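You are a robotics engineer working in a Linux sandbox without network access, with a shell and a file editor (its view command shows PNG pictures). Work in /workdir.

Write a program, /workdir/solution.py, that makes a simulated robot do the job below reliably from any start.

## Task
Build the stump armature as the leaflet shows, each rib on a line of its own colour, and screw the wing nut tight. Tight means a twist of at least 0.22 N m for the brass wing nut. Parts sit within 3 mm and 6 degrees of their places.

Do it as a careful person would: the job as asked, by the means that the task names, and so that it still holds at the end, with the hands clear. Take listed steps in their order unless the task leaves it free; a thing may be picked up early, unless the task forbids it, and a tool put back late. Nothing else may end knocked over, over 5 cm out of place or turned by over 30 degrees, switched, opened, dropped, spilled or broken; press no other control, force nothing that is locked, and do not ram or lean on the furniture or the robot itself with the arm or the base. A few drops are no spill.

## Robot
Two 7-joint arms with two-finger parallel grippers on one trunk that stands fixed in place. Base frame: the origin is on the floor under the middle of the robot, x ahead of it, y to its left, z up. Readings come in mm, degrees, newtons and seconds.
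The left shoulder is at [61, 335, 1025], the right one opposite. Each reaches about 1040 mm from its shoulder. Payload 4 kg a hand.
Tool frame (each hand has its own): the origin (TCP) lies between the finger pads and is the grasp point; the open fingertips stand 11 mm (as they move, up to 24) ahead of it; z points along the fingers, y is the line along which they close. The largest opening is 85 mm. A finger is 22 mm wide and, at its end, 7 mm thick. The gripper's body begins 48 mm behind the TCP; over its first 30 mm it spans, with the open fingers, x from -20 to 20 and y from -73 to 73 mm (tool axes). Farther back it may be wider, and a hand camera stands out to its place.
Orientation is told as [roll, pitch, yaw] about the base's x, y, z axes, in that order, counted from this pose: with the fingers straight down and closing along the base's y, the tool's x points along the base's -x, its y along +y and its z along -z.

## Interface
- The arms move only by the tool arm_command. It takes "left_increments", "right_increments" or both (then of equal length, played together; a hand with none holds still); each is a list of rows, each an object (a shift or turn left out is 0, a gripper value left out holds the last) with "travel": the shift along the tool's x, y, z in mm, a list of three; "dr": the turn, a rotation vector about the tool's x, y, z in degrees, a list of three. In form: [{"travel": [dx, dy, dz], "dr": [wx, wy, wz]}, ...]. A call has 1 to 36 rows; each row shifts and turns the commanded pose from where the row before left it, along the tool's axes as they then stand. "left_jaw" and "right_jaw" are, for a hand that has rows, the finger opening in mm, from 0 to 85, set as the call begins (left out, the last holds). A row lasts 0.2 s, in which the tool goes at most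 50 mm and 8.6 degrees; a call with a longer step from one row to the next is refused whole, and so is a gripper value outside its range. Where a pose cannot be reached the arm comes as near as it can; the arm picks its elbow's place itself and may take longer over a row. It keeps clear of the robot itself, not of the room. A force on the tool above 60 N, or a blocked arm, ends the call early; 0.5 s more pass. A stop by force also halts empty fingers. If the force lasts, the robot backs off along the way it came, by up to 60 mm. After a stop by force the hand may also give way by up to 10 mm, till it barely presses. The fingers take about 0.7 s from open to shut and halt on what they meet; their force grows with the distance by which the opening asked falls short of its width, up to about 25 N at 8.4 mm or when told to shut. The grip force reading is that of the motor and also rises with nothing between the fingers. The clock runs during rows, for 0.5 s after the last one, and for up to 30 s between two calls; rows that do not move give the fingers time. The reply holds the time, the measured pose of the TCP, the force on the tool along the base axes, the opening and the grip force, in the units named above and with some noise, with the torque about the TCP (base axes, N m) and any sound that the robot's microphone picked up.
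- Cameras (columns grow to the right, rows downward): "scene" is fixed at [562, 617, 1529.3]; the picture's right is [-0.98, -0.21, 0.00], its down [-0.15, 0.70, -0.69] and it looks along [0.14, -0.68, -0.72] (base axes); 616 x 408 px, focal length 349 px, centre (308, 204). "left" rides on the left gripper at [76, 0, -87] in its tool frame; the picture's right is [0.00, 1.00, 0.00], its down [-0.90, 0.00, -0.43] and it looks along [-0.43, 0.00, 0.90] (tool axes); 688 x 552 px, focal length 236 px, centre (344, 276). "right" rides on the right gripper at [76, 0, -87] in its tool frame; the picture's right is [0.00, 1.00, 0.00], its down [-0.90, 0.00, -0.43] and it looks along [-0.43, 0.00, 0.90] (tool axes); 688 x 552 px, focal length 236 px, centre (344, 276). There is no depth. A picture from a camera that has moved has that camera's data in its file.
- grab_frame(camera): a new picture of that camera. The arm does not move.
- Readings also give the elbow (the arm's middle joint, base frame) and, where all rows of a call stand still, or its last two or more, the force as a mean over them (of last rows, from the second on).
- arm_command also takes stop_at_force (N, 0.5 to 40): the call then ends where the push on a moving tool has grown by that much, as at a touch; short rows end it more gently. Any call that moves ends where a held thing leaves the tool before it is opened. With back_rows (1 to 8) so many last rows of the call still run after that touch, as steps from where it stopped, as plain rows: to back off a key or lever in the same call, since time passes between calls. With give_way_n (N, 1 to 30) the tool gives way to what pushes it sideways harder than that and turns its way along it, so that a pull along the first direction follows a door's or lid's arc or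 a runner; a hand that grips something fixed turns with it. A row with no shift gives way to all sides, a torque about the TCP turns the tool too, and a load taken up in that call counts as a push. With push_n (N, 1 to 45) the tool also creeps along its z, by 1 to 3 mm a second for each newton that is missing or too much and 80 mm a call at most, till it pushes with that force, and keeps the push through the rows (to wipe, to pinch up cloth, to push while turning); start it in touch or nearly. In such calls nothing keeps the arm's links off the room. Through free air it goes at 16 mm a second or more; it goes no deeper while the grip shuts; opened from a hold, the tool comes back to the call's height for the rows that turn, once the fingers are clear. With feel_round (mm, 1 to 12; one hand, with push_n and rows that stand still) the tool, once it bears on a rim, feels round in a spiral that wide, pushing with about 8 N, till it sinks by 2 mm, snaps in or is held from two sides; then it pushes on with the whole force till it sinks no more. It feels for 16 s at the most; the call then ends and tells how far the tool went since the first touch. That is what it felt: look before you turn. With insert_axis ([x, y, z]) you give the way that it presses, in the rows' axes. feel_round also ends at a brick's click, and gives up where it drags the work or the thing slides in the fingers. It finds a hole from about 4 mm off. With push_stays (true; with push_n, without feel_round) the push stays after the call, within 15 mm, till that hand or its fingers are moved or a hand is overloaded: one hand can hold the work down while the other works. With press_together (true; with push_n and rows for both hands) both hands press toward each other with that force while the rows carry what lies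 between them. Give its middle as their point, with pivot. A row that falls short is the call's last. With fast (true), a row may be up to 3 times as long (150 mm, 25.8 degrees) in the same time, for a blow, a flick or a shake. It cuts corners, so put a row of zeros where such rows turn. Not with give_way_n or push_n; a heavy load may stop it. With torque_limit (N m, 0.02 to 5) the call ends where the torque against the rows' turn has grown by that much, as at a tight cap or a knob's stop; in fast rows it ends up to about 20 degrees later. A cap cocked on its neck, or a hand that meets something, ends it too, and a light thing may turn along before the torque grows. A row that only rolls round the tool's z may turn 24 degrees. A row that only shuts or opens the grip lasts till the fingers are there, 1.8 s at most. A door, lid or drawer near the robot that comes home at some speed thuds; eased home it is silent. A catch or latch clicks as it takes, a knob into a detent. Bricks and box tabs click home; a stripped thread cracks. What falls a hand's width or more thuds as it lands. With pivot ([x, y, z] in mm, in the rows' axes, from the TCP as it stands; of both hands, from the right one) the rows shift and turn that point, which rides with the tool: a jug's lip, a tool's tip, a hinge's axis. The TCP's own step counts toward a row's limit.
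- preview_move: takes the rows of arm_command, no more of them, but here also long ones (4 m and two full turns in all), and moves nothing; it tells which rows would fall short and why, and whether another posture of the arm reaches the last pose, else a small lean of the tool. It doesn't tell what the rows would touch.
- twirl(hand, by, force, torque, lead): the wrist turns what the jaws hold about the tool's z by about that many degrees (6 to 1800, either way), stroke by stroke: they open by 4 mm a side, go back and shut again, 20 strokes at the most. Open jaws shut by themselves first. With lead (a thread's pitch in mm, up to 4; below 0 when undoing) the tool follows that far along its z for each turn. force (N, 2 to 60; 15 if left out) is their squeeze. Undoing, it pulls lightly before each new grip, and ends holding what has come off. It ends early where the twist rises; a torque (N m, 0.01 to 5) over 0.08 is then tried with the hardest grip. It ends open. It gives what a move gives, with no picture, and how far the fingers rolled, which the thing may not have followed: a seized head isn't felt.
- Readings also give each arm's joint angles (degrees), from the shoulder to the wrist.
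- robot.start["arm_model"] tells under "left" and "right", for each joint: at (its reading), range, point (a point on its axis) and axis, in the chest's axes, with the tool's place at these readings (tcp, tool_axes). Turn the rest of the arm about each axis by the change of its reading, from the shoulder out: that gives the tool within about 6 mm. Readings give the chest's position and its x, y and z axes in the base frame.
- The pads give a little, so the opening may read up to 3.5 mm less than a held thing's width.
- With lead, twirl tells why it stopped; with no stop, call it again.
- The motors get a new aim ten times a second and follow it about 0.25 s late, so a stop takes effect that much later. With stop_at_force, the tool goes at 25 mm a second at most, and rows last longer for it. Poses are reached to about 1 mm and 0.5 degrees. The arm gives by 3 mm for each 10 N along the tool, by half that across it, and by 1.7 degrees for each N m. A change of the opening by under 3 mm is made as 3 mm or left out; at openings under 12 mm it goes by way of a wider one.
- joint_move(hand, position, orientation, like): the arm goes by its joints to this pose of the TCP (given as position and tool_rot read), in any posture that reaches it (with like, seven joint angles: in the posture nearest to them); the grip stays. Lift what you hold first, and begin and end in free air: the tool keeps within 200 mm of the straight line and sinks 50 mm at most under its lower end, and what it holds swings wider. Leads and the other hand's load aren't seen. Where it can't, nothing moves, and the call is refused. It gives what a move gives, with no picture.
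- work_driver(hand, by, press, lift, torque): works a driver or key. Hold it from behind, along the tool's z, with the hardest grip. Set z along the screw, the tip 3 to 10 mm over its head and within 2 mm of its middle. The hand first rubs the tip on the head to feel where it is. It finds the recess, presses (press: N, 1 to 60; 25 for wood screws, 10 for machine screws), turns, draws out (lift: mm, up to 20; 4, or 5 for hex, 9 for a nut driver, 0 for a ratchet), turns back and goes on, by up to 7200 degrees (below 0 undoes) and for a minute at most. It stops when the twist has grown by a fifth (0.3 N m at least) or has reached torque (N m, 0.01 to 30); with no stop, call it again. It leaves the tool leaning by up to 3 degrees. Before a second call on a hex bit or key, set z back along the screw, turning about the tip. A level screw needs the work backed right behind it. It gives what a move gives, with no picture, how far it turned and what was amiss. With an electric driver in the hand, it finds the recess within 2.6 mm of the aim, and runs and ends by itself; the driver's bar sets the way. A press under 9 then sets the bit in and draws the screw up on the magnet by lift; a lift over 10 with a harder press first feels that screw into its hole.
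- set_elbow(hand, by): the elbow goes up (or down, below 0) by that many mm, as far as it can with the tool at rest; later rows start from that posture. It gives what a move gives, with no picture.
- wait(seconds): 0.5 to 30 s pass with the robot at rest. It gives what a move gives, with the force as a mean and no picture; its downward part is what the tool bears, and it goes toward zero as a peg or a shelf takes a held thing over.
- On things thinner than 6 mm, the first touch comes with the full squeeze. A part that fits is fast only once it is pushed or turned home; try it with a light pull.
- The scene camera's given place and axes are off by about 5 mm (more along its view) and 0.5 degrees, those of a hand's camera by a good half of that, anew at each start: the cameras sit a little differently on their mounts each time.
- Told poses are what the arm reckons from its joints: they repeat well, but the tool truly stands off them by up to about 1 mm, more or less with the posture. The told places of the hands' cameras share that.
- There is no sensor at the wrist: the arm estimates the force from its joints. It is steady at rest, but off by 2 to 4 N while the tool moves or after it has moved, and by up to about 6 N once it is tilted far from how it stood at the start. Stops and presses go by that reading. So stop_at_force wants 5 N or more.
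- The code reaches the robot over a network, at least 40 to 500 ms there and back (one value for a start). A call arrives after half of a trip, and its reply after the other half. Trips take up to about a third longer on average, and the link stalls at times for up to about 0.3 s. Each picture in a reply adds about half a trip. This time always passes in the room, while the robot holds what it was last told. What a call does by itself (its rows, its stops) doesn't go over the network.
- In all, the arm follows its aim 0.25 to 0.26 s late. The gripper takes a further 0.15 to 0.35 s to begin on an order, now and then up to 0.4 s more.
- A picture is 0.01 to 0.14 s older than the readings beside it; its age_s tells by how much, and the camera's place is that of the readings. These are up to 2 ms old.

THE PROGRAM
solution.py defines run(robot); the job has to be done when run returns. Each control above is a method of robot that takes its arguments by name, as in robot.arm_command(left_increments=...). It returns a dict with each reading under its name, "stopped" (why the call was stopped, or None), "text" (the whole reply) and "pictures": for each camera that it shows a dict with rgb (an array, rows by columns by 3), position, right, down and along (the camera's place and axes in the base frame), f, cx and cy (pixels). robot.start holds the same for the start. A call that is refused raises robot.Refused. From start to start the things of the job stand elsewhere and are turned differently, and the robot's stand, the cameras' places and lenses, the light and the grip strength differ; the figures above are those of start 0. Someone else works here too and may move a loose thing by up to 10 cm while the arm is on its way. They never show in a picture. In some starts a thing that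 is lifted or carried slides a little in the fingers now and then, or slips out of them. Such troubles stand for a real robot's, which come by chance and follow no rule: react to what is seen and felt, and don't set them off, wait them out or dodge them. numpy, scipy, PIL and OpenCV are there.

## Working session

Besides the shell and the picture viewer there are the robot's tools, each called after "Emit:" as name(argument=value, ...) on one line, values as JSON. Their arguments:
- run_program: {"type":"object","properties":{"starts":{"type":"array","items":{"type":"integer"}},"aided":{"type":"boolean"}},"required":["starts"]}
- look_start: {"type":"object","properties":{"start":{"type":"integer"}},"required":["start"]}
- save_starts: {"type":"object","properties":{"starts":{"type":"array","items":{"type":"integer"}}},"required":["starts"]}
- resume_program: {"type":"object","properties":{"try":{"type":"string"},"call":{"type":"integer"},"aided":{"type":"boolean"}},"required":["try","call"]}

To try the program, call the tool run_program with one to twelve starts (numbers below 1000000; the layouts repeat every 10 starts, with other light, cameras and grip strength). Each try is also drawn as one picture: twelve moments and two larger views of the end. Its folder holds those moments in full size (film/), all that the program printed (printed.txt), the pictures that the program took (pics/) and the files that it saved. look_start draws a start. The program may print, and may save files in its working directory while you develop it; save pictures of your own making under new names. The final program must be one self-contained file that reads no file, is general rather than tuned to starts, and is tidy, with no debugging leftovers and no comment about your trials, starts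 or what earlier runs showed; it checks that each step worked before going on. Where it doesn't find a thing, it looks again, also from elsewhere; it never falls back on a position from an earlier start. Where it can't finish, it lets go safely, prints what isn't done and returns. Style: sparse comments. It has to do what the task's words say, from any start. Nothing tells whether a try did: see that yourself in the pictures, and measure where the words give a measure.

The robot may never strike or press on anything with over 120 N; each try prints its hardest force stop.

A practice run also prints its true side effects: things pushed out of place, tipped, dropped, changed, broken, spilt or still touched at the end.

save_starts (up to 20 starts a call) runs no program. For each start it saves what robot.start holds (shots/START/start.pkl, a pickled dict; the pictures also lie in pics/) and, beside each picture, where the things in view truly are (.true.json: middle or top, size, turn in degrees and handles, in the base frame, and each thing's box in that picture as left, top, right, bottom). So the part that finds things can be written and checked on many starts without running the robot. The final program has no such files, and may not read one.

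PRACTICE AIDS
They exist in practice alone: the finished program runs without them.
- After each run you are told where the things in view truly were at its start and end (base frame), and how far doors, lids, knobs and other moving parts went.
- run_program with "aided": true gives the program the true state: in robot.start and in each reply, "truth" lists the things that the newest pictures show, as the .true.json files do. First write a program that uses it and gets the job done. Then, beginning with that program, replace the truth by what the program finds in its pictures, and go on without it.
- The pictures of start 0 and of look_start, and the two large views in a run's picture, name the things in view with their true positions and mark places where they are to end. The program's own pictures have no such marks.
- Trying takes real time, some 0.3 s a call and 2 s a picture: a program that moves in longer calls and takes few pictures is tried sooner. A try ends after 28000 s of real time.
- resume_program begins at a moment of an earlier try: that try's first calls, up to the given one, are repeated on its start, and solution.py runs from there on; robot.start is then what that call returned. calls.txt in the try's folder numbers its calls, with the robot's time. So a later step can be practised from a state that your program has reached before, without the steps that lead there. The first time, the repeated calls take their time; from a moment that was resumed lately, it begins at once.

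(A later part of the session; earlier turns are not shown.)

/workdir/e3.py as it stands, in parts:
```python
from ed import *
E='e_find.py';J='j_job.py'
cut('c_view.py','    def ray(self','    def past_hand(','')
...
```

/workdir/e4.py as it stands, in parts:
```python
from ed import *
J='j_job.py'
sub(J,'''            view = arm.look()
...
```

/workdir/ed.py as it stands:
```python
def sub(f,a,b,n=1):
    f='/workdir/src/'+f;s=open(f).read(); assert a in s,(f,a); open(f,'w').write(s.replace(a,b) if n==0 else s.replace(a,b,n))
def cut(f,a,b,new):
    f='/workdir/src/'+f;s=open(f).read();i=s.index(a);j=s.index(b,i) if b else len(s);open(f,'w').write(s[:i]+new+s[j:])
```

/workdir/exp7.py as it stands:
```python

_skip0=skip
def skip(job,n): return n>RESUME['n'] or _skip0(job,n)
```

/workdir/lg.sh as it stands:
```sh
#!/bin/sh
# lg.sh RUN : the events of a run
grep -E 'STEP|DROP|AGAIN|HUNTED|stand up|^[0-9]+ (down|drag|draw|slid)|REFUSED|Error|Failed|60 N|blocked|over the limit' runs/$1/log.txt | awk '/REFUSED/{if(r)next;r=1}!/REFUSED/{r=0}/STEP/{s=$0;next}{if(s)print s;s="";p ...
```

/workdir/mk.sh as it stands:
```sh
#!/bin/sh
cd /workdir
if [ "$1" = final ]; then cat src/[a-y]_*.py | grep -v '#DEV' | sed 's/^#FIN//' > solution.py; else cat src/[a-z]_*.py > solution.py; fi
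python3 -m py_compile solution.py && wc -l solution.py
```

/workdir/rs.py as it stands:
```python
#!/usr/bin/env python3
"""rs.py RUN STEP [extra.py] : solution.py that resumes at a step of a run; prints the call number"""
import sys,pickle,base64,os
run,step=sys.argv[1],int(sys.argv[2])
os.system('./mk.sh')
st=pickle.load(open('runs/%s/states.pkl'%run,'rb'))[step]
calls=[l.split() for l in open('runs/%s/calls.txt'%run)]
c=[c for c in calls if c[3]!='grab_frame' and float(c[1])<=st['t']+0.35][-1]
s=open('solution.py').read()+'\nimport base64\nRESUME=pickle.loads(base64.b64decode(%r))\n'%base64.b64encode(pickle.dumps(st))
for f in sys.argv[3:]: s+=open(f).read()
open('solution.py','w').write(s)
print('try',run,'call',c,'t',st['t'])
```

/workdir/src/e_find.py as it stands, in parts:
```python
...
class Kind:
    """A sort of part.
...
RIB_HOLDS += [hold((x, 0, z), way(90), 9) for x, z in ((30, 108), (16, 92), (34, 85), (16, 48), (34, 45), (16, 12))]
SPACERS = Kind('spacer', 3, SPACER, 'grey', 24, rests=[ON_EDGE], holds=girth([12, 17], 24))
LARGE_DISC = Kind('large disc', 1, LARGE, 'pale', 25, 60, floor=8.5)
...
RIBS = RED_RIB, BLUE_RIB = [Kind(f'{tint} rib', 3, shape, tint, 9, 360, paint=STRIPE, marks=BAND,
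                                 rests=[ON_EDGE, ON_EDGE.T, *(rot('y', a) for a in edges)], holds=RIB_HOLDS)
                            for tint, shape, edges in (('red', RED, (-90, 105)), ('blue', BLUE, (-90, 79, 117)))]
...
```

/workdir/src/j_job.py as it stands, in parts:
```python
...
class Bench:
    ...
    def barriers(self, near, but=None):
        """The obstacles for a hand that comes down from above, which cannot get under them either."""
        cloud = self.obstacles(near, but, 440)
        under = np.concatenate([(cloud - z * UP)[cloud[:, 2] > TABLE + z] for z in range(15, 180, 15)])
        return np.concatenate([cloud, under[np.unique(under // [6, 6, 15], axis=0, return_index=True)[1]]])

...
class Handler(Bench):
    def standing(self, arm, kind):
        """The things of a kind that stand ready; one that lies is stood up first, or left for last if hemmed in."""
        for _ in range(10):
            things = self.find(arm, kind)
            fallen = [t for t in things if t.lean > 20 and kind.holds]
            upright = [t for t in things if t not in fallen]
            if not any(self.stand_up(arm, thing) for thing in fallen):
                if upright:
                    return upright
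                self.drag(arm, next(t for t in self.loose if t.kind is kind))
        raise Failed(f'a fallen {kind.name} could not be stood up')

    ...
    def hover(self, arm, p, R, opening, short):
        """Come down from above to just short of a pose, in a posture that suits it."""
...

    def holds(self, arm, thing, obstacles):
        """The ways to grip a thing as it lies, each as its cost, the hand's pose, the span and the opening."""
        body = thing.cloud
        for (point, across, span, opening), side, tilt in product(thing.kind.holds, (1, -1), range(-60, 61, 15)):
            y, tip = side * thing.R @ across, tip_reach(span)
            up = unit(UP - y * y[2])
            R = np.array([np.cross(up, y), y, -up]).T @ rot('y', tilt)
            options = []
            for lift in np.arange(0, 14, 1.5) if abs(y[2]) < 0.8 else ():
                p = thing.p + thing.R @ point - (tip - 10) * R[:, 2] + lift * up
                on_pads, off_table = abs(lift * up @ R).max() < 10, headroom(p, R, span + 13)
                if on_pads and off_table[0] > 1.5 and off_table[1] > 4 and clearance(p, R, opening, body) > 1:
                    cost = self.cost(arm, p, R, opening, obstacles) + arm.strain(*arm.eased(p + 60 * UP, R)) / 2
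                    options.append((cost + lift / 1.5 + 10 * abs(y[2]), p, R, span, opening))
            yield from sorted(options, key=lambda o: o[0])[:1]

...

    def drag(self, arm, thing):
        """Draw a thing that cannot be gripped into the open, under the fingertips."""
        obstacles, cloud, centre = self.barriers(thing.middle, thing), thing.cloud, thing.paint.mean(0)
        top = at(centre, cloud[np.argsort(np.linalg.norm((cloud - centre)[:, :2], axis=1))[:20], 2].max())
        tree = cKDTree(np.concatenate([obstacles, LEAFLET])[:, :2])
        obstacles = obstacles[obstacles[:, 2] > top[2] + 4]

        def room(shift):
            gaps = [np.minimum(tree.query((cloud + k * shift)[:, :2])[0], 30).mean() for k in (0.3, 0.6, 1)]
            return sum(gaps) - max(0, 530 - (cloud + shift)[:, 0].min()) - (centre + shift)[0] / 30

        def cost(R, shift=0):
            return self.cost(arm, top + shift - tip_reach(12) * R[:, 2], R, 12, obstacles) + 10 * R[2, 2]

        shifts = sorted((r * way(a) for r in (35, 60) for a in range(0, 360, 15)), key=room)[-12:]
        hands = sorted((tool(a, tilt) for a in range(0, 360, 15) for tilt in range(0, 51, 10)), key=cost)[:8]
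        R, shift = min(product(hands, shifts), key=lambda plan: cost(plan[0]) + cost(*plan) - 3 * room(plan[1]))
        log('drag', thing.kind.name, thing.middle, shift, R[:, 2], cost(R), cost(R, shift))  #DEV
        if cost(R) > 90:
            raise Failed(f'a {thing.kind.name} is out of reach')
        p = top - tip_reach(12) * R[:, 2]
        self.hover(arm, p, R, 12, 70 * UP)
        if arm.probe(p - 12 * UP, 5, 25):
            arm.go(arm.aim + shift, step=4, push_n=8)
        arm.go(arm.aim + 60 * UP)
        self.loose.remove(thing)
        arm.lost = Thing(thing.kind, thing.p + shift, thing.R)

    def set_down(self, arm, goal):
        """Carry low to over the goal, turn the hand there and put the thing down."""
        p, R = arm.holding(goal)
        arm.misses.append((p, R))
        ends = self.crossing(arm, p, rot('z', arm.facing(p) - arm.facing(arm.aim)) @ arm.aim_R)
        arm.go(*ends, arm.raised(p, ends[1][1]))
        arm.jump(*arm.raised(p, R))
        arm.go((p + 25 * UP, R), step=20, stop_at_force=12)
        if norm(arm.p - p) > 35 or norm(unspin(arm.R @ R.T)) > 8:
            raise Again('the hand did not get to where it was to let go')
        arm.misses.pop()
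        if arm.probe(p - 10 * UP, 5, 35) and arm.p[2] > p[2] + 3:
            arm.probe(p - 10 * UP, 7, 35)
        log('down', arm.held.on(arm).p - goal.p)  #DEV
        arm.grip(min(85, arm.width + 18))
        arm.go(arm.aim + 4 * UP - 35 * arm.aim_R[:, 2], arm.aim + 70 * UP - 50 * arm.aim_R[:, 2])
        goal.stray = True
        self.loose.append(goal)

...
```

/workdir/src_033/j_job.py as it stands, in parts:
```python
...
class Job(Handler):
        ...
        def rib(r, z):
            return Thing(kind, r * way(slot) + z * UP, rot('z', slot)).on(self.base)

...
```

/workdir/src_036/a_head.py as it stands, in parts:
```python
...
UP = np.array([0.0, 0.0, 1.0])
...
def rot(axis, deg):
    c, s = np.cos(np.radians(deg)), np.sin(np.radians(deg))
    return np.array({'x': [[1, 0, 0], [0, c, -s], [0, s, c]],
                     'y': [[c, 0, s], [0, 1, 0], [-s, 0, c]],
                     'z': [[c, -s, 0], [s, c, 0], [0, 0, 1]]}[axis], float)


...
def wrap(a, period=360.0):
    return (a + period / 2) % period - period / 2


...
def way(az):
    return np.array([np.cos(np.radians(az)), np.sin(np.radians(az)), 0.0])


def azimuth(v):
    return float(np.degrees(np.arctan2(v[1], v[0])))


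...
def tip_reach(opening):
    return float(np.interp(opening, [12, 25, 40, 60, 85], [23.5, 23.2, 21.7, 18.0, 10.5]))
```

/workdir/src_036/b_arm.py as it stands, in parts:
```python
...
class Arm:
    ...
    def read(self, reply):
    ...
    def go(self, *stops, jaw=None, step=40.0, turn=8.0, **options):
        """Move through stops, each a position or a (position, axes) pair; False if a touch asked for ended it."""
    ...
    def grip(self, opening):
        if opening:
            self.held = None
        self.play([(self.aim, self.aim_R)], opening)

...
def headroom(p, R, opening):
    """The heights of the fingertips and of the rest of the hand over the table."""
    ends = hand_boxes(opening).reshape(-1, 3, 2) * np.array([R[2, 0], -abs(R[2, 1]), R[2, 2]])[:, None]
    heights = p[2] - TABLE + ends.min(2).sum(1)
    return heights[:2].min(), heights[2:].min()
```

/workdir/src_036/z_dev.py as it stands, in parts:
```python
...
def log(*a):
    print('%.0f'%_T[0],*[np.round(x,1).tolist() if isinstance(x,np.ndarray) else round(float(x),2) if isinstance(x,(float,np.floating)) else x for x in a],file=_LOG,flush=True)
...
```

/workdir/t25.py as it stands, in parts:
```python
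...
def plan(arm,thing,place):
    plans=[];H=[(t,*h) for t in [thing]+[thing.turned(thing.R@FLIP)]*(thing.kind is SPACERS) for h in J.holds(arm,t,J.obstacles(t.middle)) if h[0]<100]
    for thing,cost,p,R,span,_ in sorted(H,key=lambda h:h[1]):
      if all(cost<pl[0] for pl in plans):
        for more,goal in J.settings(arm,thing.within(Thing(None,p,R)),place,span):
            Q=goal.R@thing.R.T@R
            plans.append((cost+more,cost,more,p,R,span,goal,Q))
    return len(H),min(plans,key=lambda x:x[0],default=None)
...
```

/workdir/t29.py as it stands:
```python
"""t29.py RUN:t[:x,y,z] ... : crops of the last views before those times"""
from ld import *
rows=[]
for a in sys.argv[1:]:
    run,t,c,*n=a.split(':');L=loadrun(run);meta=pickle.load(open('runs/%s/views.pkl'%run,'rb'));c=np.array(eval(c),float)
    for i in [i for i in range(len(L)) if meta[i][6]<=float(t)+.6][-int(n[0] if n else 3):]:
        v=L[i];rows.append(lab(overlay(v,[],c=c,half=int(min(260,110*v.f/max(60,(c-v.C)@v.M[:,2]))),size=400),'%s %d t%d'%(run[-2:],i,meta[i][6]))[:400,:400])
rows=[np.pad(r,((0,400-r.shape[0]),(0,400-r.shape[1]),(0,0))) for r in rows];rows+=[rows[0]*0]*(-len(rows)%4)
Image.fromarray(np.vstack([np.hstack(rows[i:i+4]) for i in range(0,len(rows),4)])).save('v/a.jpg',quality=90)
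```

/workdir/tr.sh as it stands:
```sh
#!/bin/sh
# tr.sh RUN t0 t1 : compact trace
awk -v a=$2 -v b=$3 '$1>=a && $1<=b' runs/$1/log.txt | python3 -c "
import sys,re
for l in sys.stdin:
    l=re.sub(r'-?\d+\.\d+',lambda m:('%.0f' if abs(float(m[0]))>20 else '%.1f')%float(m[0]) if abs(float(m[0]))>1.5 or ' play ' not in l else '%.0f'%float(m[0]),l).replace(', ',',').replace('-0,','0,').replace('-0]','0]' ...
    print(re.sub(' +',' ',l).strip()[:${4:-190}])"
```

Emit:
resume_program(try="036_start72", call=207, aided=true)

```text
start 72: the program ran to its end; ended at 713 s after 84 calls; force stops 0; side effects: none; picture: runs/038_start72/film.png
truly, at the start (base frame, mm): armature base middle [683.0, -105.0, 834.0], turned -93.0 degrees; large slotted disc middle [606.0, 95.0, 752.0], turned -86.0 degrees; spacer tube middle [836.0, 81.0, 750.0], turned -96.0 degrees; small slotted disc middle [637.0, 278.0, 752.0], turned -60.0 degrees; spacer tube middle [728.0, 255.0, 750.0], turned -90.0 degrees; small slotted disc middle [731.0, 96.0, 752.0], turned -90.0 degrees; spacer tube middle [746.0, 346.0, 750.0], turned -79.0 degrees; red root rib middle [741.0, -272.0, 811.0], turned -1.0 degrees; blue branch rib middle [735.0, -410.0, 811.0], turned -1.0 degrees; red root rib middle [740.0, -318.0, 811.0], turned -1.0 degrees; blue branch rib middle [734.0, -456.0, 811.0], turned -1.0 degrees; red root rib middle [739.0, -364.0, 811.0], turned -1.0 degrees; blue branch rib middle [732.0, -502.0, 811.0], turned -1.0 degrees; branch stub middle [634.0, -250.0, 762.0], turned -84.0 degrees; branch stub middle [560.0, -315.0, 762.0], turned -69.0 degrees; branch stub middle [563.0, -430.0, 762.0], turned -107.0 degrees
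truly, at the end (base frame, mm): armature base middle [683.0, -105.0, 834.0], turned -93.0 degrees; large slotted disc middle [683.0, -105.0, 796.0], turned -154.0 degrees; small slotted disc middle [683.0, -105.0, 884.0], turned 146.0 degrees; small slotted disc middle [683.0, -105.0, 840.0], turned -154.0 degrees; red root rib middle [631.0, -70.0, 829.0], turned 147.0 degrees; blue branch rib middle [735.0, -410.0, 811.0], turned -1.0 degrees; red root rib middle [679.0, -168.0, 829.0], turned -93.0 degrees; blue branch rib middle [734.0, -456.0, 811.0], turned -1.0 degrees; red root rib middle [741.0, -76.0, 829.0], turned 27.0 degrees; blue branch rib middle [732.0, -502.0, 811.0], turned -1.0 degrees; branch stub middle [634.0, -250.0, 762.0], turned -84.0 degrees; branch stub middle [560.0, -315.0, 762.0], turned -69.0 degrees; branch stub middle [563.0, -430.0, 762.0], turned -107.0 degrees; crown ring middle [808.0, 246.0, 754.0], turned -80.0 degrees; brass wing nut middle [634.0, -501.0, 751.0], turned -18.0 degrees; vent pin middle [651.0, 545.0, 779.0], turned -90.0 degrees
Trying again: the red rib slipped out.
Trying again: the red rib was not gripped.
```

```bash
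cd /workdir; ./lg.sh 038_start72;  ./tr.sh 038_start72 483 500 150; python3 rs.py 036_start88 11 exp7.py
```

```text
0 STEP 11
464 stand up red rib [840,-269,744] 89.59 cost 98.15 [852,-308,764] [0,0,-0] [0,0,0] 77 to [637,-516,744] 156.03 90.0
483 AGAIN the red rib slipped out
525 stand up red rib [849,-262,745] 89.77 cost 75.69 [856,-284,764] [0,0,-0] [-0,-0,-0] 77 to [637,-516,744] 156.03 90.0
554 AGAIN the red rib was not gripped
602 stand up red rib [848,-240,743] 89.69 cost 13.61 [841,-279,763] [0,0,-0] [-0,-0,-0] 58 to [552,-528,740] -53.97 0.0
631 REFUSED [548,-558,991] [-37,25,5,92,-36,56,-92] [-54,35,-0,98,-66,69,130] it found no way there; nothing moved
655 down [0,0,0]
483 r play [571,-602,922] err [283,293,-95] [0,-2.1,30] F [-1,0,0] T -0 w 0 [-11,71,-11,33,-20,61,70] STOP 2 the held thing left the tool; the command
483 AGAIN the red rib slipped out
487 r play [698,-280,973] err 0 0 F 0 T -0 w 85 [10,40,11,64,-9,65,6]
489 r play [820,-191,973] err [0,0,-1] 0 F [-1,-1,0] T -0 w 85 [14,56,12,34,-10,70,-3]
492 r play [833,-350,973] err 0 0 F 0 T -0 w 85 [0,56,9,35,-10,69,10]
492 glimpse red rib [860,-238,828] 0.0 0.4
492 glimpse red rib [850,-269,806] 0.0 0.4
492 glimpse red rib [857,-276,779] 90 0.3
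492 glimpse red rib [844,-273,744] 90 0.3
492 pinned red rib [849,-262,745] 90 1.4
492 pinned red rib [849,-262,745] 90 1.4
492 pinned red rib [870,-261,796] 166 0.8
492 pinned red rib [849,-262,745] 90 1.4
492 pinned red rib [849,-262,745] 90 1.4
1813 solution.py
try 036_start88 call ['195', '451.9', 's', 'arm_command'] t 451.9
```

```bash
cd /workdir; ./tr.sh 038_start72 470 483 170;  ./tr.sh 038_start72 540 554 170; python3 t29.py 038_start72:492:845,-269,744:4 038_start72:560:850,-260,744:4 038_start72:612:850,-260,744:4
```

```text
475 r play [853,-309,809] err [0,0,-1] 0 F [-1,0,2.3] T -0 w 77 [-10,74,-9,29,-19,64,69] {'stop_at_force': 12}
475 close [0.5,-0.2,-0.1] 0.9
476 r play [854,-309,794] err 0 0 F [-1.7,1,0] T -0 w 77 [-11,75,-10,29,-19,63,70]
478 r play [853,-309,764] err [0,0,-1] 0 F [-1,1,2.1] T -0 w 77 [-11,77,-10,30,-20,61,71] {'stop_at_force': 8}
481 r play [853,-309,764] err [1,-1,7.8] 0 F [-2.8,-1,8.6] T -0 w 41 [-11,77,-10,29,-20,62,71]
481 unhook [0.0,0.0,0.0] 0.0 0.0
483 r play [571,-602,922] err [283,293,-95] [0,-2.1,30] F [-1,0,0] T -0 w 0 [-11,71,-11,33,-20,61,70] STOP 2 the held thing left the tool; the commanded
483 AGAIN the red rib slipped out
544 r play [856,-285,810] err 0 0 F [-1,1,2.8] T -0 w 77 [-5,66,-2,45,-25,48,-125] {'stop_at_force': 12}
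544 close [-0.1,1.1,-0.0] 0.9
545 r play [856,-284,794] err 0 0 F [-1,1,1] T -0 w 77 [-5,67,-2,46,-25,47,-125]
547 r play [856,-284,764] err [0,-1,0] 0 F [-1,0,1] T -0 w 77 [-5,70,-2,46,-26,44,-123] {'stop_at_force': 8}
550 r play [856,-284,764] err [3.5,-2,10.5] [0,-1,0] F [1,-1.7,9.0] T -0 w 0 [-5,69,-2,47,-26,44,-123]
553 r play [856,-284,764] err [3.5,-2,10.6] [0,-1,0] F [0,0,1] T -0 w 78 [-5,69,-2,47,-26,44,-123]
554 r play [856,-284,814] err 0 0 F [1,2,0] T -0 w 78 [-4,66,-1,45,-25,49,-126]
554 AGAIN the red rib was not gripped
```

View /workdir/v/a.jpg

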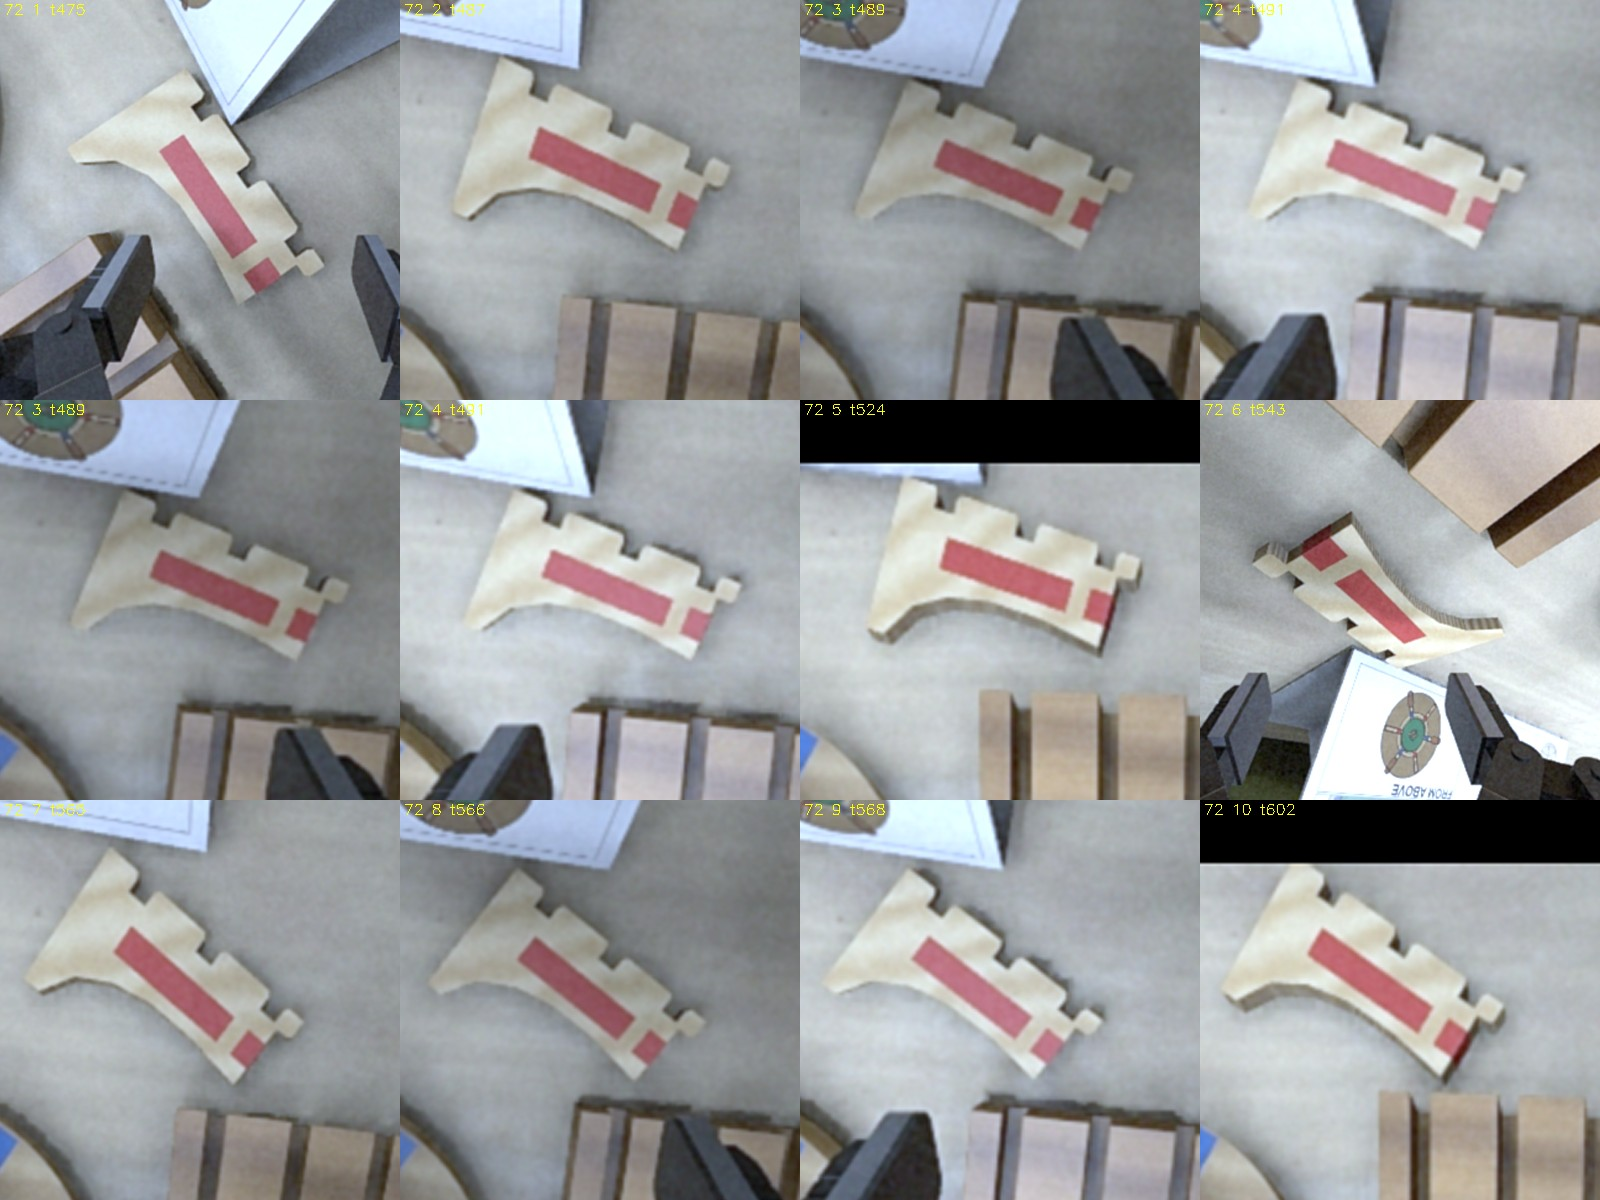

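```bash
cd /workdir; python3 - <<'E'
from ed import *
sub('j_job.py',"y, tip = side * thing.R @ across, tip_reach(span)","y, tip = side * thing.R @ across, tip_reach(opening - 13)")
sub('j_job.py',"abs(lift * up @ R).max() < 10, headroom(p, R, span + 13)","abs(lift * up @ R).max() < 10, headroom(p, R, opening)")
E
python3 rs.py 036_start72 11 exp7.py
```

```text
1813 solution.py
try 036_start72 call ['207', '459.8', 's', 'arm_command'] t 459.8
```

Emit:
resume_program(try="036_start72", call=207, aided=true)

```text
start 72: the program ran to its end; ended at 773 s after 111 calls; force stops 0; side effects: none; picture: runs/039_start72/film.png
truly, at the start (base frame, mm): armature base middle [683.0, -105.0, 834.0], turned -93.0 degrees; large slotted disc middle [606.0, 95.0, 752.0], turned -86.0 degrees; spacer tube middle [836.0, 81.0, 750.0], turned -96.0 degrees; small slotted disc middle [637.0, 278.0, 752.0], turned -60.0 degrees; spacer tube middle [728.0, 255.0, 750.0], turned -90.0 degrees; small slotted disc middle [731.0, 96.0, 752.0], turned -90.0 degrees; spacer tube middle [746.0, 346.0, 750.0], turned -79.0 degrees; red root rib middle [741.0, -272.0, 811.0], turned -1.0 degrees; blue branch rib middle [735.0, -410.0, 811.0], turned -1.0 degrees; red root rib middle [740.0, -318.0, 811.0], turned -1.0 degrees; blue branch rib middle [734.0, -456.0, 811.0], turned -1.0 degrees; red root rib middle [739.0, -364.0, 811.0], turned -1.0 degrees; blue branch rib middle [732.0, -502.0, 811.0], turned -1.0 degrees; branch stub middle [634.0, -250.0, 762.0], turned -84.0 degrees; branch stub middle [560.0, -315.0, 762.0], turned -69.0 degrees; branch stub middle [563.0, -430.0, 762.0], turned -107.0 degrees
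truly, at the end (base frame, mm): armature base middle [683.0, -105.0, 834.0], turned -93.0 degrees; large slotted disc middle [683.0, -106.0, 796.0], turned -154.0 degrees; small slotted disc middle [683.0, -106.0, 884.0], turned 146.0 degrees; small slotted disc middle [683.0, -105.0, 840.0], turned -154.0 degrees; red root rib middle [631.0, -71.0, 829.0], turned 147.0 degrees; blue branch rib middle [735.0, -410.0, 811.0], turned -1.0 degrees; red root rib middle [679.0, -169.0, 829.0], turned -93.0 degrees; blue branch rib middle [734.0, -456.0, 811.0], turned -1.0 degrees; red root rib middle [741.0, -76.0, 829.0], turned 27.0 degrees; blue branch rib middle [732.0, -502.0, 811.0], turned -1.0 degrees; branch stub middle [634.0, -250.0, 762.0], turned -84.0 degrees; branch stub middle [560.0, -315.0, 762.0], turned -69.0 degrees; branch stub middle [563.0, -430.0, 762.0], turned -107.0 degrees; crown ring middle [808.0, 246.0, 754.0], turned -80.0 degrees; brass wing nut middle [629.0, -516.0, 748.0], turned 0.0 degrees; vent pin middle [651.0, 545.0, 779.0], turned -90.0 degrees
Trying again: the red rib slipped out.
```

```bash
cd /workdir; ./lg.sh 039_start72;  ./tr.sh 039_start72 474 520 150 | grep -v glimpse; python3 rs.py 036_start88 11 exp7.py
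```

```text
0 STEP 11
464 stand up red rib [840,-269,744] 89.59 cost 105.14 [853,-307,759] [0,0,-0] [0,0,0] 77 to [637,-516,744] 156.03 90.0
484 AGAIN the red rib slipped out
525 stand up red rib [848,-260,744] 89.54 cost 91.03 [857,-281,759] [0,0,-0] [-0,-0,-0] 77 to [637,-516,744] 156.03 90.0
564 down [0,-0,9]
580 drag red rib [590,-560,756] [-0,-60,0] [0,0,-1] -10.0 -10.0
668 stand up red rib [593,-617,744] 90.01 cost 6.01 [585,-641,760] [-0,0,-1] [-0,-0,-0] 58 to [578,-366,740] -20.05 0.0
695 REFUSED [593,-391,975] [-9,34,-5,72,2,74,-120] [-39,61,0,83,-74,101,145] it found no way there; nothing moved
719 down [-0,-0,1]
476 r play [854,-307,804] err 0 0 F [-2,1,2.0] T -0 w 77 [-10,74,-9,28,-20,64,69] {'stop_at_force': 12}
476 close [0.6,-0.2,-0.1] 0.9
477 r play [855,-308,789] err 0 0 F [-2.3,1.6,1] T -0 w 77 [-10,76,-9,29,-20,63,70]
479 r play [854,-308,759] err [0,0,-1] 0 F [-1,1.6,2.4] T -0 w 77 [-10,78,-9,29,-20,61,71] {'stop_at_force': 8}
481 r play [854,-308,759] err [1,-1.8,6.8] 0 F [-1,-2.3,7.2] T -0 w 52 [-11,77,-10,29,-20,62,71]
481 unhook [0.0,0.0,0.0] 0.0 0.0
484 r play [572,-601,917] err [283,292,-85] [0,-2.5,30] F 0 T -0 w 0 [-11,70,-10,33,-20,61,70] STOP 3 the held thing left the tool; the commanded
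484 AGAIN the red rib slipped out
488 r play [698,-281,973] err 0 0 F [0,0,1] T -0 w 85 [10,40,12,64,-9,65,6]
490 r play [820,-191,973] err 0 0 F [-1,0,1] T -0 w 85 [14,56,12,34,-10,70,-3]
492 r play [833,-351,973] err 0 0 F [0,1,0] T -0 w 85 [0,56,10,34,-11,70,10]
492 pinned red rib [849,-261,745] 89 1.4
492 pinned red rib [849,-261,745] 90 1.4
492 pinned red rib [849,-261,745] 90 1.4
492 pinned red rib [849,-261,745] 90 1.4
492 pinned red rib [849,-261,745] 90 1.4
1813 solution.py
try 036_start88 call ['195', '451.9', 's', 'arm_command'] t 451.9
```

```bash
cd /workdir; cp src/j_job.py /tmp/j_new.py; cp src_036/e_find.py src/e_find.py; python3 - <<'E'
from ed import *
new=open('/tmp/j_new.py').read()
drag=new[new.index("    def drag(self, arm, thing):"):new.index("    def set_down(self, arm, goal):")]
import shutil;shutil.copy('src_036/j_job.py','src/j_job.py')
cut('j_job.py',"    def drag(self, arm, thing):","    def set_down(self, arm, goal):",'''    def slew(self, arm, rib):
        """Turn a flat rib on the table by shutting the fingers on it aslant; False if there is no room for that."""
        if rib.kind not in RIBS or abs(rib.R[2, 1]) < 0.99:
            return False
        plans = []
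        for cost, p, R, span in self.holds(arm, rib, self.barriers(rib.middle, rib), SLANTS):
            turn = wrap(azimuth(R[:, 1]) - rib.yaw, 180)
            plans.append((cost + (rot('z', turn) @ (rib.middle - p) + p - rib.middle)[0], p, R, span, turn))
        cost, p, R, span, turn = min(plans, key=lambda plan: plan[0], default=[100] * 5)
        if cost > 80:
            return False
        log('drag slew', rib.middle, cost, p, R[:, 2], turn)  #DEV
        self.hover(arm, p, R, span + 13, 45 * UP)
        arm.go(p, stop_at_force=8)
        arm.grip(0)
        arm.go((arm.p, rot('z', turn / 2) @ R), turn=3, stop_at_force=12)
        arm.grip(span + 13)
        arm.go(arm.aim + 60 * UP)
        self.loose.remove(rib)
        arm.lost = rib
        return True

'''+drag)
sub('j_job.py',"def holds(self, arm, thing, obstacles):","def holds(self, arm, thing, obstacles, places=()):")
sub('j_job.py',"product(thing.kind.holds, (1, -1), range(-60, 61, 15))","product(places or thing.kind.holds, (1, -1), range(-60, 61, 15))")
sub('j_job.py',"""                self.drag(arm, next(t for t in self.loose if t.kind is kind))
""","""                thing = next(t for t in self.loose if t.kind is kind)
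                if not self.slew(arm, thing):
                    self.drag(arm, thing)
""")
sub('e_find.py',"SPACERS = Kind(","SLANTS = [((22.5, 0, z), rot('y', a) @ way(0), 64) for z in (80, 100) for a in (35, -35)]\nSPACERS = Kind(")
E
sed -i 's/for thing,cost,p,R,span,_ in/for thing,cost,p,R,span in/' t25.py; diff src_036/j_job.py src/j_job.py | grep -c .; python3 rs.py 036_start72 11 exp7.py
```

```text
96
1830 solution.py
try 036_start72 call ['207', '459.8', 's', 'arm_command'] t 459.8
```

Emit:
resume_program(try="036_start72", call=207, aided=true)

```text
start 72: the program ran to its end; ended at 703 s after 95 calls; force stops 0; side effects: none; picture: runs/040_start72/film.png
truly, at the start (base frame, mm): armature base middle [683.0, -105.0, 834.0], turned -93.0 degrees; large slotted disc middle [606.0, 95.0, 752.0], turned -86.0 degrees; spacer tube middle [836.0, 81.0, 750.0], turned -96.0 degrees; small slotted disc middle [637.0, 278.0, 752.0], turned -60.0 degrees; spacer tube middle [728.0, 255.0, 750.0], turned -90.0 degrees; small slotted disc middle [731.0, 96.0, 752.0], turned -90.0 degrees; spacer tube middle [746.0, 346.0, 750.0], turned -79.0 degrees; red root rib middle [741.0, -272.0, 811.0], turned -1.0 degrees; blue branch rib middle [735.0, -410.0, 811.0], turned -1.0 degrees; red root rib middle [740.0, -318.0, 811.0], turned -1.0 degrees; blue branch rib middle [734.0, -456.0, 811.0], turned -1.0 degrees; red root rib middle [739.0, -364.0, 811.0], turned -1.0 degrees; blue branch rib middle [732.0, -502.0, 811.0], turned -1.0 degrees; branch stub middle [634.0, -250.0, 762.0], turned -84.0 degrees; branch stub middle [560.0, -315.0, 762.0], turned -69.0 degrees; branch stub middle [563.0, -430.0, 762.0], turned -107.0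 degrees
truly, at the end (base frame, mm): armature base middle [683.0, -105.0, 834.0], turned -93.0 degrees; large slotted disc middle [683.0, -105.0, 796.0], turned -153.0 degrees; small slotted disc middle [683.0, -105.0, 884.0], turned 147.0 degrees; small slotted disc middle [683.0, -105.0, 840.0], turned -153.0 degrees; red root rib middle [631.0, -71.0, 829.0], turned 146.0 degrees; blue branch rib middle [731.0, -420.0, 811.0], turned -2.0 degrees; red root rib middle [680.0, -169.0, 829.0], turned -93.0 degrees; blue branch rib middle [730.0, -465.0, 811.0], turned -2.0 degrees; red root rib middle [741.0, -76.0, 829.0], turned 27.0 degrees; blue branch rib middle [729.0, -511.0, 811.0], turned -2.0 degrees; branch stub middle [634.0, -250.0, 762.0], turned -84.0 degrees; branch stub middle [560.0, -315.0, 762.0], turned -69.0 degrees; branch stub middle [563.0, -430.0, 762.0], turned -107.0 degrees; crown ring middle [808.0, 246.0, 754.0], turned -80.0 degrees; brass wing nut middle [634.0, -501.0, 751.0], turned -18.0 degrees; vent pin middle [651.0, 545.0, 779.0], turned -90.0 degrees
```

```bash
cd /workdir; ./lg.sh 040_start72;  ./tr.sh 040_start72 460 500 150 | grep -v glimpse; python3 rs.py 036_start88 11 exp7.py
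```

```text
0 STEP 11
0 drag slew [840,-269,744] 32.01 [853,-300,762] [0,-0,-0] 35.0
520 stand up red rib [818,-273,743] 90.28 cost 69.95 [847,-280,764] [0,-0,-0] [0,-0,0] to [637,-516,744] 156.03 90.0
551 down [0,-0,-0]
564 stand up red rib [575,-560,744] 90.0 cost 5.67 [581,-587,762] [0,0,-1] [-0,-0,-0] to [556,-376,740] -5.23 0.0
590 REFUSED [576,-397,976] [-18,33,-3,75,-13,74,-75] [-44,59,-17,68,-47,96,129] it found no way there; nothing moved
615 down [0,-0,1]
620 REFUSED [589,-379,1050] [-48,57,-19,57,-47,106,119] [-5,22,0,79,-0,66,-0] it found no way there; nothing moved
466 r play [854,-300,975] err [-1,0,1] 0 F [0,-1,1] T 0 w 77 [30,66,50,36,-2,65,-72]
470 r jump [854,-300,975] err [0.0,0.2,0.0] [-0.1,0.1,0.2] F [-0.9,-0.9,-0.8] T -0.0 w 77 [18,63,0,34,48,71,-87]
477 r play [854,-300,808] err 0 0 F [0,-2.2,2.1] T 0 w 77 [18,77,2,31,46,67,-91] {'stop_at_force': 12}
479 r play [854,-300,763] err 0 0 F [-1,0,1] T 0 w 77 [18,80,3,30,46,64,-94] {'stop_at_force': 8}
481 r play [854,-300,763] err [1.6,2,5.2] 0 F [0,-1,5.2] T -0 w 40 [18,80,2,30,46,65,-93]
483 r play [855,-299,768] err [0,1,0] 0 F [1,1,1] T -0 w 40 [16,70,3,56,56,41,-95] {'stop_at_force': 12}
485 r play [855,-299,768] err 0 0 F [0,0,1.6] T -0 w 77 [16,70,3,56,56,41,-95]
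486 r play [855,-299,828] err [0,1,0] 0 F [-1,0,-1] T -0 w 77 [16,64,1,56,54,45,-89]
490 r play [696,-281,973] err 0 0 F [0,0,1] T -0 w 85 [-12,44,-35,63,27,68,-16]
492 r play [818,-191,973] err [0,-1,0] 0 F [-1,1,0] T -0 w 85 [3,58,-32,34,32,72,-17]
494 r play [831,-350,973] err [0,1,0] 0 F [-1,1,1] T -0 w 85 [-10,58,-32,34,29,71,-2]
494 pinned red rib [818,-273,744] 90 1.4
494 pinned red rib [818,-273,744] 90 1.4
494 pinned red rib [818,-273,744] 90 1.4
494 pinned red rib [818,-273,744] 90 1.4
494 pinned red rib [818,-273,744] 90 1.4
1830 solution.py
try 036_start88 call ['195', '451.9', 's', 'arm_command'] t 451.9
```

Emit:
resume_program(try="036_start88", call=195, aided=true)

```text
start 88: the program ran to its end; ended at 827 s after 120 calls; force stops 0; side effects: ar rib2 on the floor; picture: runs/041_start88/film.png
truly, at the start (base frame, mm): armature base middle [692.0, -126.0, 834.0], turned -89.0 degrees; large slotted disc middle [581.0, 66.0, 752.0], turned -103.0 degrees; spacer tube middle [675.0, 250.0, 750.0], turned -96.0 degrees; small slotted disc middle [582.0, 232.0, 752.0], turned -68.0 degrees; spacer tube middle [738.0, 185.0, 750.0], turned -67.0 degrees; small slotted disc middle [759.0, 91.0, 752.0], turned -33.0 degrees; spacer tube middle [676.0, 354.0, 750.0], turned -124.0 degrees; red root rib middle [734.0, -304.0, 811.0], turned 3.0 degrees; blue branch rib middle [738.0, -442.0, 811.0], turned 3.0 degrees; red root rib middle [737.0, -350.0, 811.0], turned 3.0 degrees; blue branch rib middle [740.0, -488.0, 811.0], turned 3.0 degrees; red root rib middle [739.0, -396.0, 811.0], turned 3.0 degrees; blue branch rib middle [743.0, -534.0, 811.0], turned 3.0 degrees; branch stub middle [622.0, -285.0, 762.0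], turned -67.0 degrees; branch stub middle [632.0, -352.0, 762.0], turned -70.0 degrees; branch stub middle [546.0, -289.0, 762.0], turned -78.0 degrees
truly, at the end (base frame, mm): armature base middle [692.0, -126.0, 834.0], turned -89.0 degrees; large slotted disc middle [691.0, -126.0, 796.0], turned -150.0 degrees; small slotted disc middle [692.0, -126.0, 884.0], turned -149.0 degrees; small slotted disc middle [692.0, -126.0, 840.0], turned -89.0 degrees; red root rib middle [637.0, -95.0, 829.0], turned 150.0 degrees; blue branch rib middle [735.0, -455.0, 811.0], turned 4.0 degrees; blue branch rib middle [739.0, -501.0, 811.0], turned 4.0 degrees; red root rib middle [746.0, -94.0, 829.0], turned 31.0 degrees; blue branch rib middle [742.0, -547.0, 811.0], turned 4.0 degrees; branch stub middle [622.0, -285.0, 762.0], turned -67.0 degrees; branch stub middle [632.0, -352.0, 762.0], turned -70.0 degrees; branch stub middle [546.0, -289.0, 762.0], turned -78.0 degrees; crown ring middle [877.0, 241.0, 754.0], turned -99.0 degrees; brass wing nut middle [578.0, -355.0, 751.0], turned -10.0 degrees; vent pin middle [651.0, 545.0, 779.0], turned -90.0 degrees; wooden bridge middle [571.0, 565.0, 750.0], turned -90.0 degrees
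Trying again: the arm met something on its way.
Trying again: the red rib slipped out.
Stopped: a red rib is missing. Not built in: 1 x cap, 1 x wing nut, 3 x stub, 1 x red rib, 3 x blue rib.
```

```bash
cd /workdir; ./lg.sh 041_start88
```

```text
0 STEP 11
0 drag red rib [800,-298,743] [24,24,0] [0,0,-1] -6.58 -6.54
479 drag slew [824,-278,744] 0.65 [842,-307,759] [0,-0,-0] 35.0
525 AGAIN the arm met something on its way
525 drag slew [824,-278,744] 0.65 [842,-307,759] [0,-0,-0] 35.0
582 stand up red rib [798,-292,744] 90.26 cost 67.48 [830,-294,763] [0,-0,-1] [0,-0,0] to [634,-471,744] 159.85 90.0
620 down [0,0,-0]
633 stand up red rib [575,-520,744] 90.0 cost 5.69 [582,-546,762] [0,0,-1] [-0,-0,-0] to [556,-413,740] -9.44 0.0
660 REFUSED [575,-435,977] [-21,33,-1,74,-13,75,-76] [-48,59,-17,67,-48,97,128] it found no way there; nothing moved
679 AGAIN the red rib slipped out
    raise Failed(f'a {kind.name} is missing')
<run_path>.Failed: a red rib is missing
```

```bash
cd /workdir; ./tr.sh 041_start88 479 548 170 | grep -v -E 'glimpse|pinned'; echo; ./tr.sh 041_start88 650 690 170 | grep -v -E 'glimpse|pinned' | cut -c1-170;  ./tr.sh 040_start72 583 616 170 | grep -v -E 'glimpse|pinned' | cut -c1-170
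```

```text
479 r play [815,-354,973] err 0 0 F [0,0,1] T -0 w 85 [-2,55,3,34,-5,73,8]
479 drag slew [824,-278,744] 0.7 [843,-308,759] [0.3,-0.4,-0.9] 35
512 r play [843,-308,975] err [0,0,1] 0 F [-2.8,-2,2.3] T 0 w 77 [20,58,28,37,2,65,-58]
520 r play [843,-308,804] err 0 0 F [0,0,2.1] T -0 w 77 [19,71,27,38,1,58,-62] {'stop_at_force': 12}
522 r play [843,-308,759] err [1,0,2.1] 0 F [-2.1,1,5.9] T 0 w 78 [19,74,27,39,1,54,-63] {'stop_at_force': 8}
525 r play [843,-308,759] err [1.6,1,4.5] [0,-1,0] F [-1.6,-1,3.5] T 0 w 49 [19,74,27,39,1,54,-63] STOP 1 the held thing left the tool; the commanded
525 AGAIN the arm met something on its way
525 drag slew [824,-278,744] 0.7 [843,-308,759] [0.3,-0.4,-0.9] 35
528 r play [843,-308,975] err 0 0 F [0,1,2] T -0 w 78 [19,59,27,36,2,66,-58]
536 r play [843,-308,804] err [1,0,-1] 0 F [-1,1,3.5] T -0 w 78 [19,71,27,38,2,57,-62] {'stop_at_force': 12}
538 r play [843,-308,759] err [1,0,2.2] [0,-1,0] F [-3.2,-1,6.1] T 0 w 78 [19,74,27,39,2,53,-63] {'stop_at_force': 8}
540 r play [843,-308,759] err [2.1,2.1,4.7] 0 F [0,2.0,5.5] T 0 w 49 [19,74,26,38,2,55,-63]
542 r play [845,-306,764] err [0,1,0] 0 F [1.6,1.8,1.8] T -0 w 49 [17,68,20,53,4,38,-46] {'stop_at_force': 12}
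544 r play [845,-306,764] err [1,0,0] 0 F [0,1,1] T -0 w 78 [16,68,20,52,4,39,-45]
545 r play [845,-306,824] err [1,-1,0] 0 F [0,1,1] T -0 w 78 [16,63,19,51,4,44,-43]
548 r play [680,-288,973] err [0,1,1] 0 F [-1,0,2.0] T 0 w 85 [5,37,1,69,-1,62,0]

650 r play [583,-547,807] err [0,0,-1] 0 F [-1,-2.0,3.8] T 0 w 58 [-31,50,-1,77,-17,57,-70] {'stop_at_force': 12}
650 close [2.4,0.1,-0.0] 0.9
652 r play [585,-547,792] err [0,-1,-1] 0 F [-1,0,3.2] T -0 w 58 [-31,52,-1,76,-17,56,-70]
654 r play [585,-547,762] err 0 0 F [-1.6,-1,2.9] T 0 w 58 [-31,55,-1,77,-18,53,-68] {'stop_at_force': 8}
656 r play [585,-547,762] err [0,0,1] 0 F [-1,0,6.1] T -0 w 48 [-31,54,-1,77,-18,53,-69]
656 unhook [0.0,0.0,0.0] 0.0 0.0
660 r play [576,-436,978] err 0 0 F [-1,0,-1] T -0 w 48 [-21,34,-2,74,-14,75,-76]
660 REFUSED [576,-436,978] [-21,34,-1.9,74,-13.9,75,-76] [-49,60,-17.4,67,-48,97,129] it found no way there; nothing moved
660 REFUSED [576,-436,978] [-21,34,-1.9,74,-13.9,75,-76] [-56,63,-34,67,-37,91,122] it found no way there; nothing moved
660 REFUSED [576,-436,978] [-21,34,-1.9,74,-13.9,75,-76] [-41,59,-0.0,67,-59,105,134] it found no way there; nothing moved
660 REFUSED [576,-436,978] [-21,34,-1.9,74,-13.9,75,-76] [-62,68,-50,67,-25,86,114] it found no way there; nothing moved
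667 r jump [576,-436,1000] err [1.0,0.4,0.1] [0.2,0.1,0.1] F [1.2,0.4,0.9] T -0.2 w 48 [-16,14,-1,110,-14,25,22]
667 REFUSED [576,-436,978] [-15.9,13.8,-0.7,110,-14.0,25,22] [-49,60,-17.4,67,-48,97,129] it found no way there; nothing moved
677 r jump [576,-436,978] err [-0.0,0.1,-0.3] [0.1,0.1,0.0] F [1.5,0.2,2.1] T 0.1 w 48 [-56,64,-35,66,-36,90,121]
679 r play [576,-436,853] err [1,0,93] 0 F [0,-2.6,3.1] T -0 w 31 [-56,67,-35,66,-34,89,123] {'stop_at_force': 12} STOP 2 the held thing left the tool; the commanded
679 AGAIN the red rib slipped out
680 r play [576,-435,1050] err 0 0 F [-1,0,-1] T -0 w 0 [-57,59,-38,64,-38,94,114]
687 r jump [452,-396,1050] err [0.1,-0.2,-0.6] [0.2,-0.0,-0.1] F [-0.9,0.3,1.2] T 0.1 w 0.0 [-15,5,-5,102,0,61,0]
688 r play [452,-396,922] err [0,1,-1] 0 F [-1.6,-1,3.3] T 0 w 85 [-9,14,0,118,0,37,1]
583 r play [582,-588,792] err 0 0 F [0,0,2.1] T -0 w 58 [-34,53,0,73,-17,58,-70]
584 r play [582,-588,762] err [0,1,-1] 0 F [0,0,1.9] T 0 w 58 [-34,56,0,74,-18,54,-69] {'stop_at_force': 8}
586 r play [582,-588,762] err [1,1,1] 0 F [-2.1,1,3.5] T -0 w 48 [-34,56,0,74,-18,55,-69]
586 unhook [0.0,0.0,0.0] 0.0 0.0
590 r play [577,-397,977] err [-1,0,1] 0 F [-1.6,1,0] T -0 w 48 [-18,34,-3,75,-13,75,-76]
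590 REFUSED [577,-397,977] [-18.3,34,-3.4,75,-13.4,75,-76] [-45,60,-17.5,68,-48,97,129] it found no way there; nothing moved
590 REFUSED [577,-397,977] [-18.3,34,-3.4,75,-13.4,75,-76] [-52,63,-34,68,-37,90,122] it found no way there; nothing moved
590 REFUSED [577,-397,977] [-18.3,34,-3.4,75,-13.4,75,-76] [-37,58,0.0,68,-58,104,135] it found no way there; nothing moved
590 REFUSED [577,-397,977] [-18.3,34,-3.4,75,-13.4,75,-76] [-58,67,-50,68,-25,85,114] it found no way there; nothing moved
597 r jump [577,-397,1000] err [0.1,-0.3,0.6] [0.2,-0.1,-0.2] F [-0.5,0.4,0.0] T -0.4 w 48 [-14,13,-3,111,-13,25,21]
606 r jump [577,-397,977] err [0.1,0.3,-0.2] [0.1,-0.1,0.0] F [-0.9,2.1,-0.2] T -0.4 w 48 [-46,60,-19,68,-47,96,129]
612 r play [577,-397,852] err 0 0 F [-2.4,1,2.3] T -0 w 48 [-45,72,-17,66,-44,91,138] {'stop_at_force': 12}
615 r play [577,-397,817] err [0,0,11.3] 0 F [-2.1,0,2.3] T -0 w 48 [-44,75,-17,65,-44,90,139] {'stop_at_force': 5} STOP 14 F changed by as much as
615 down [0.3,-0.1,1.3]
```

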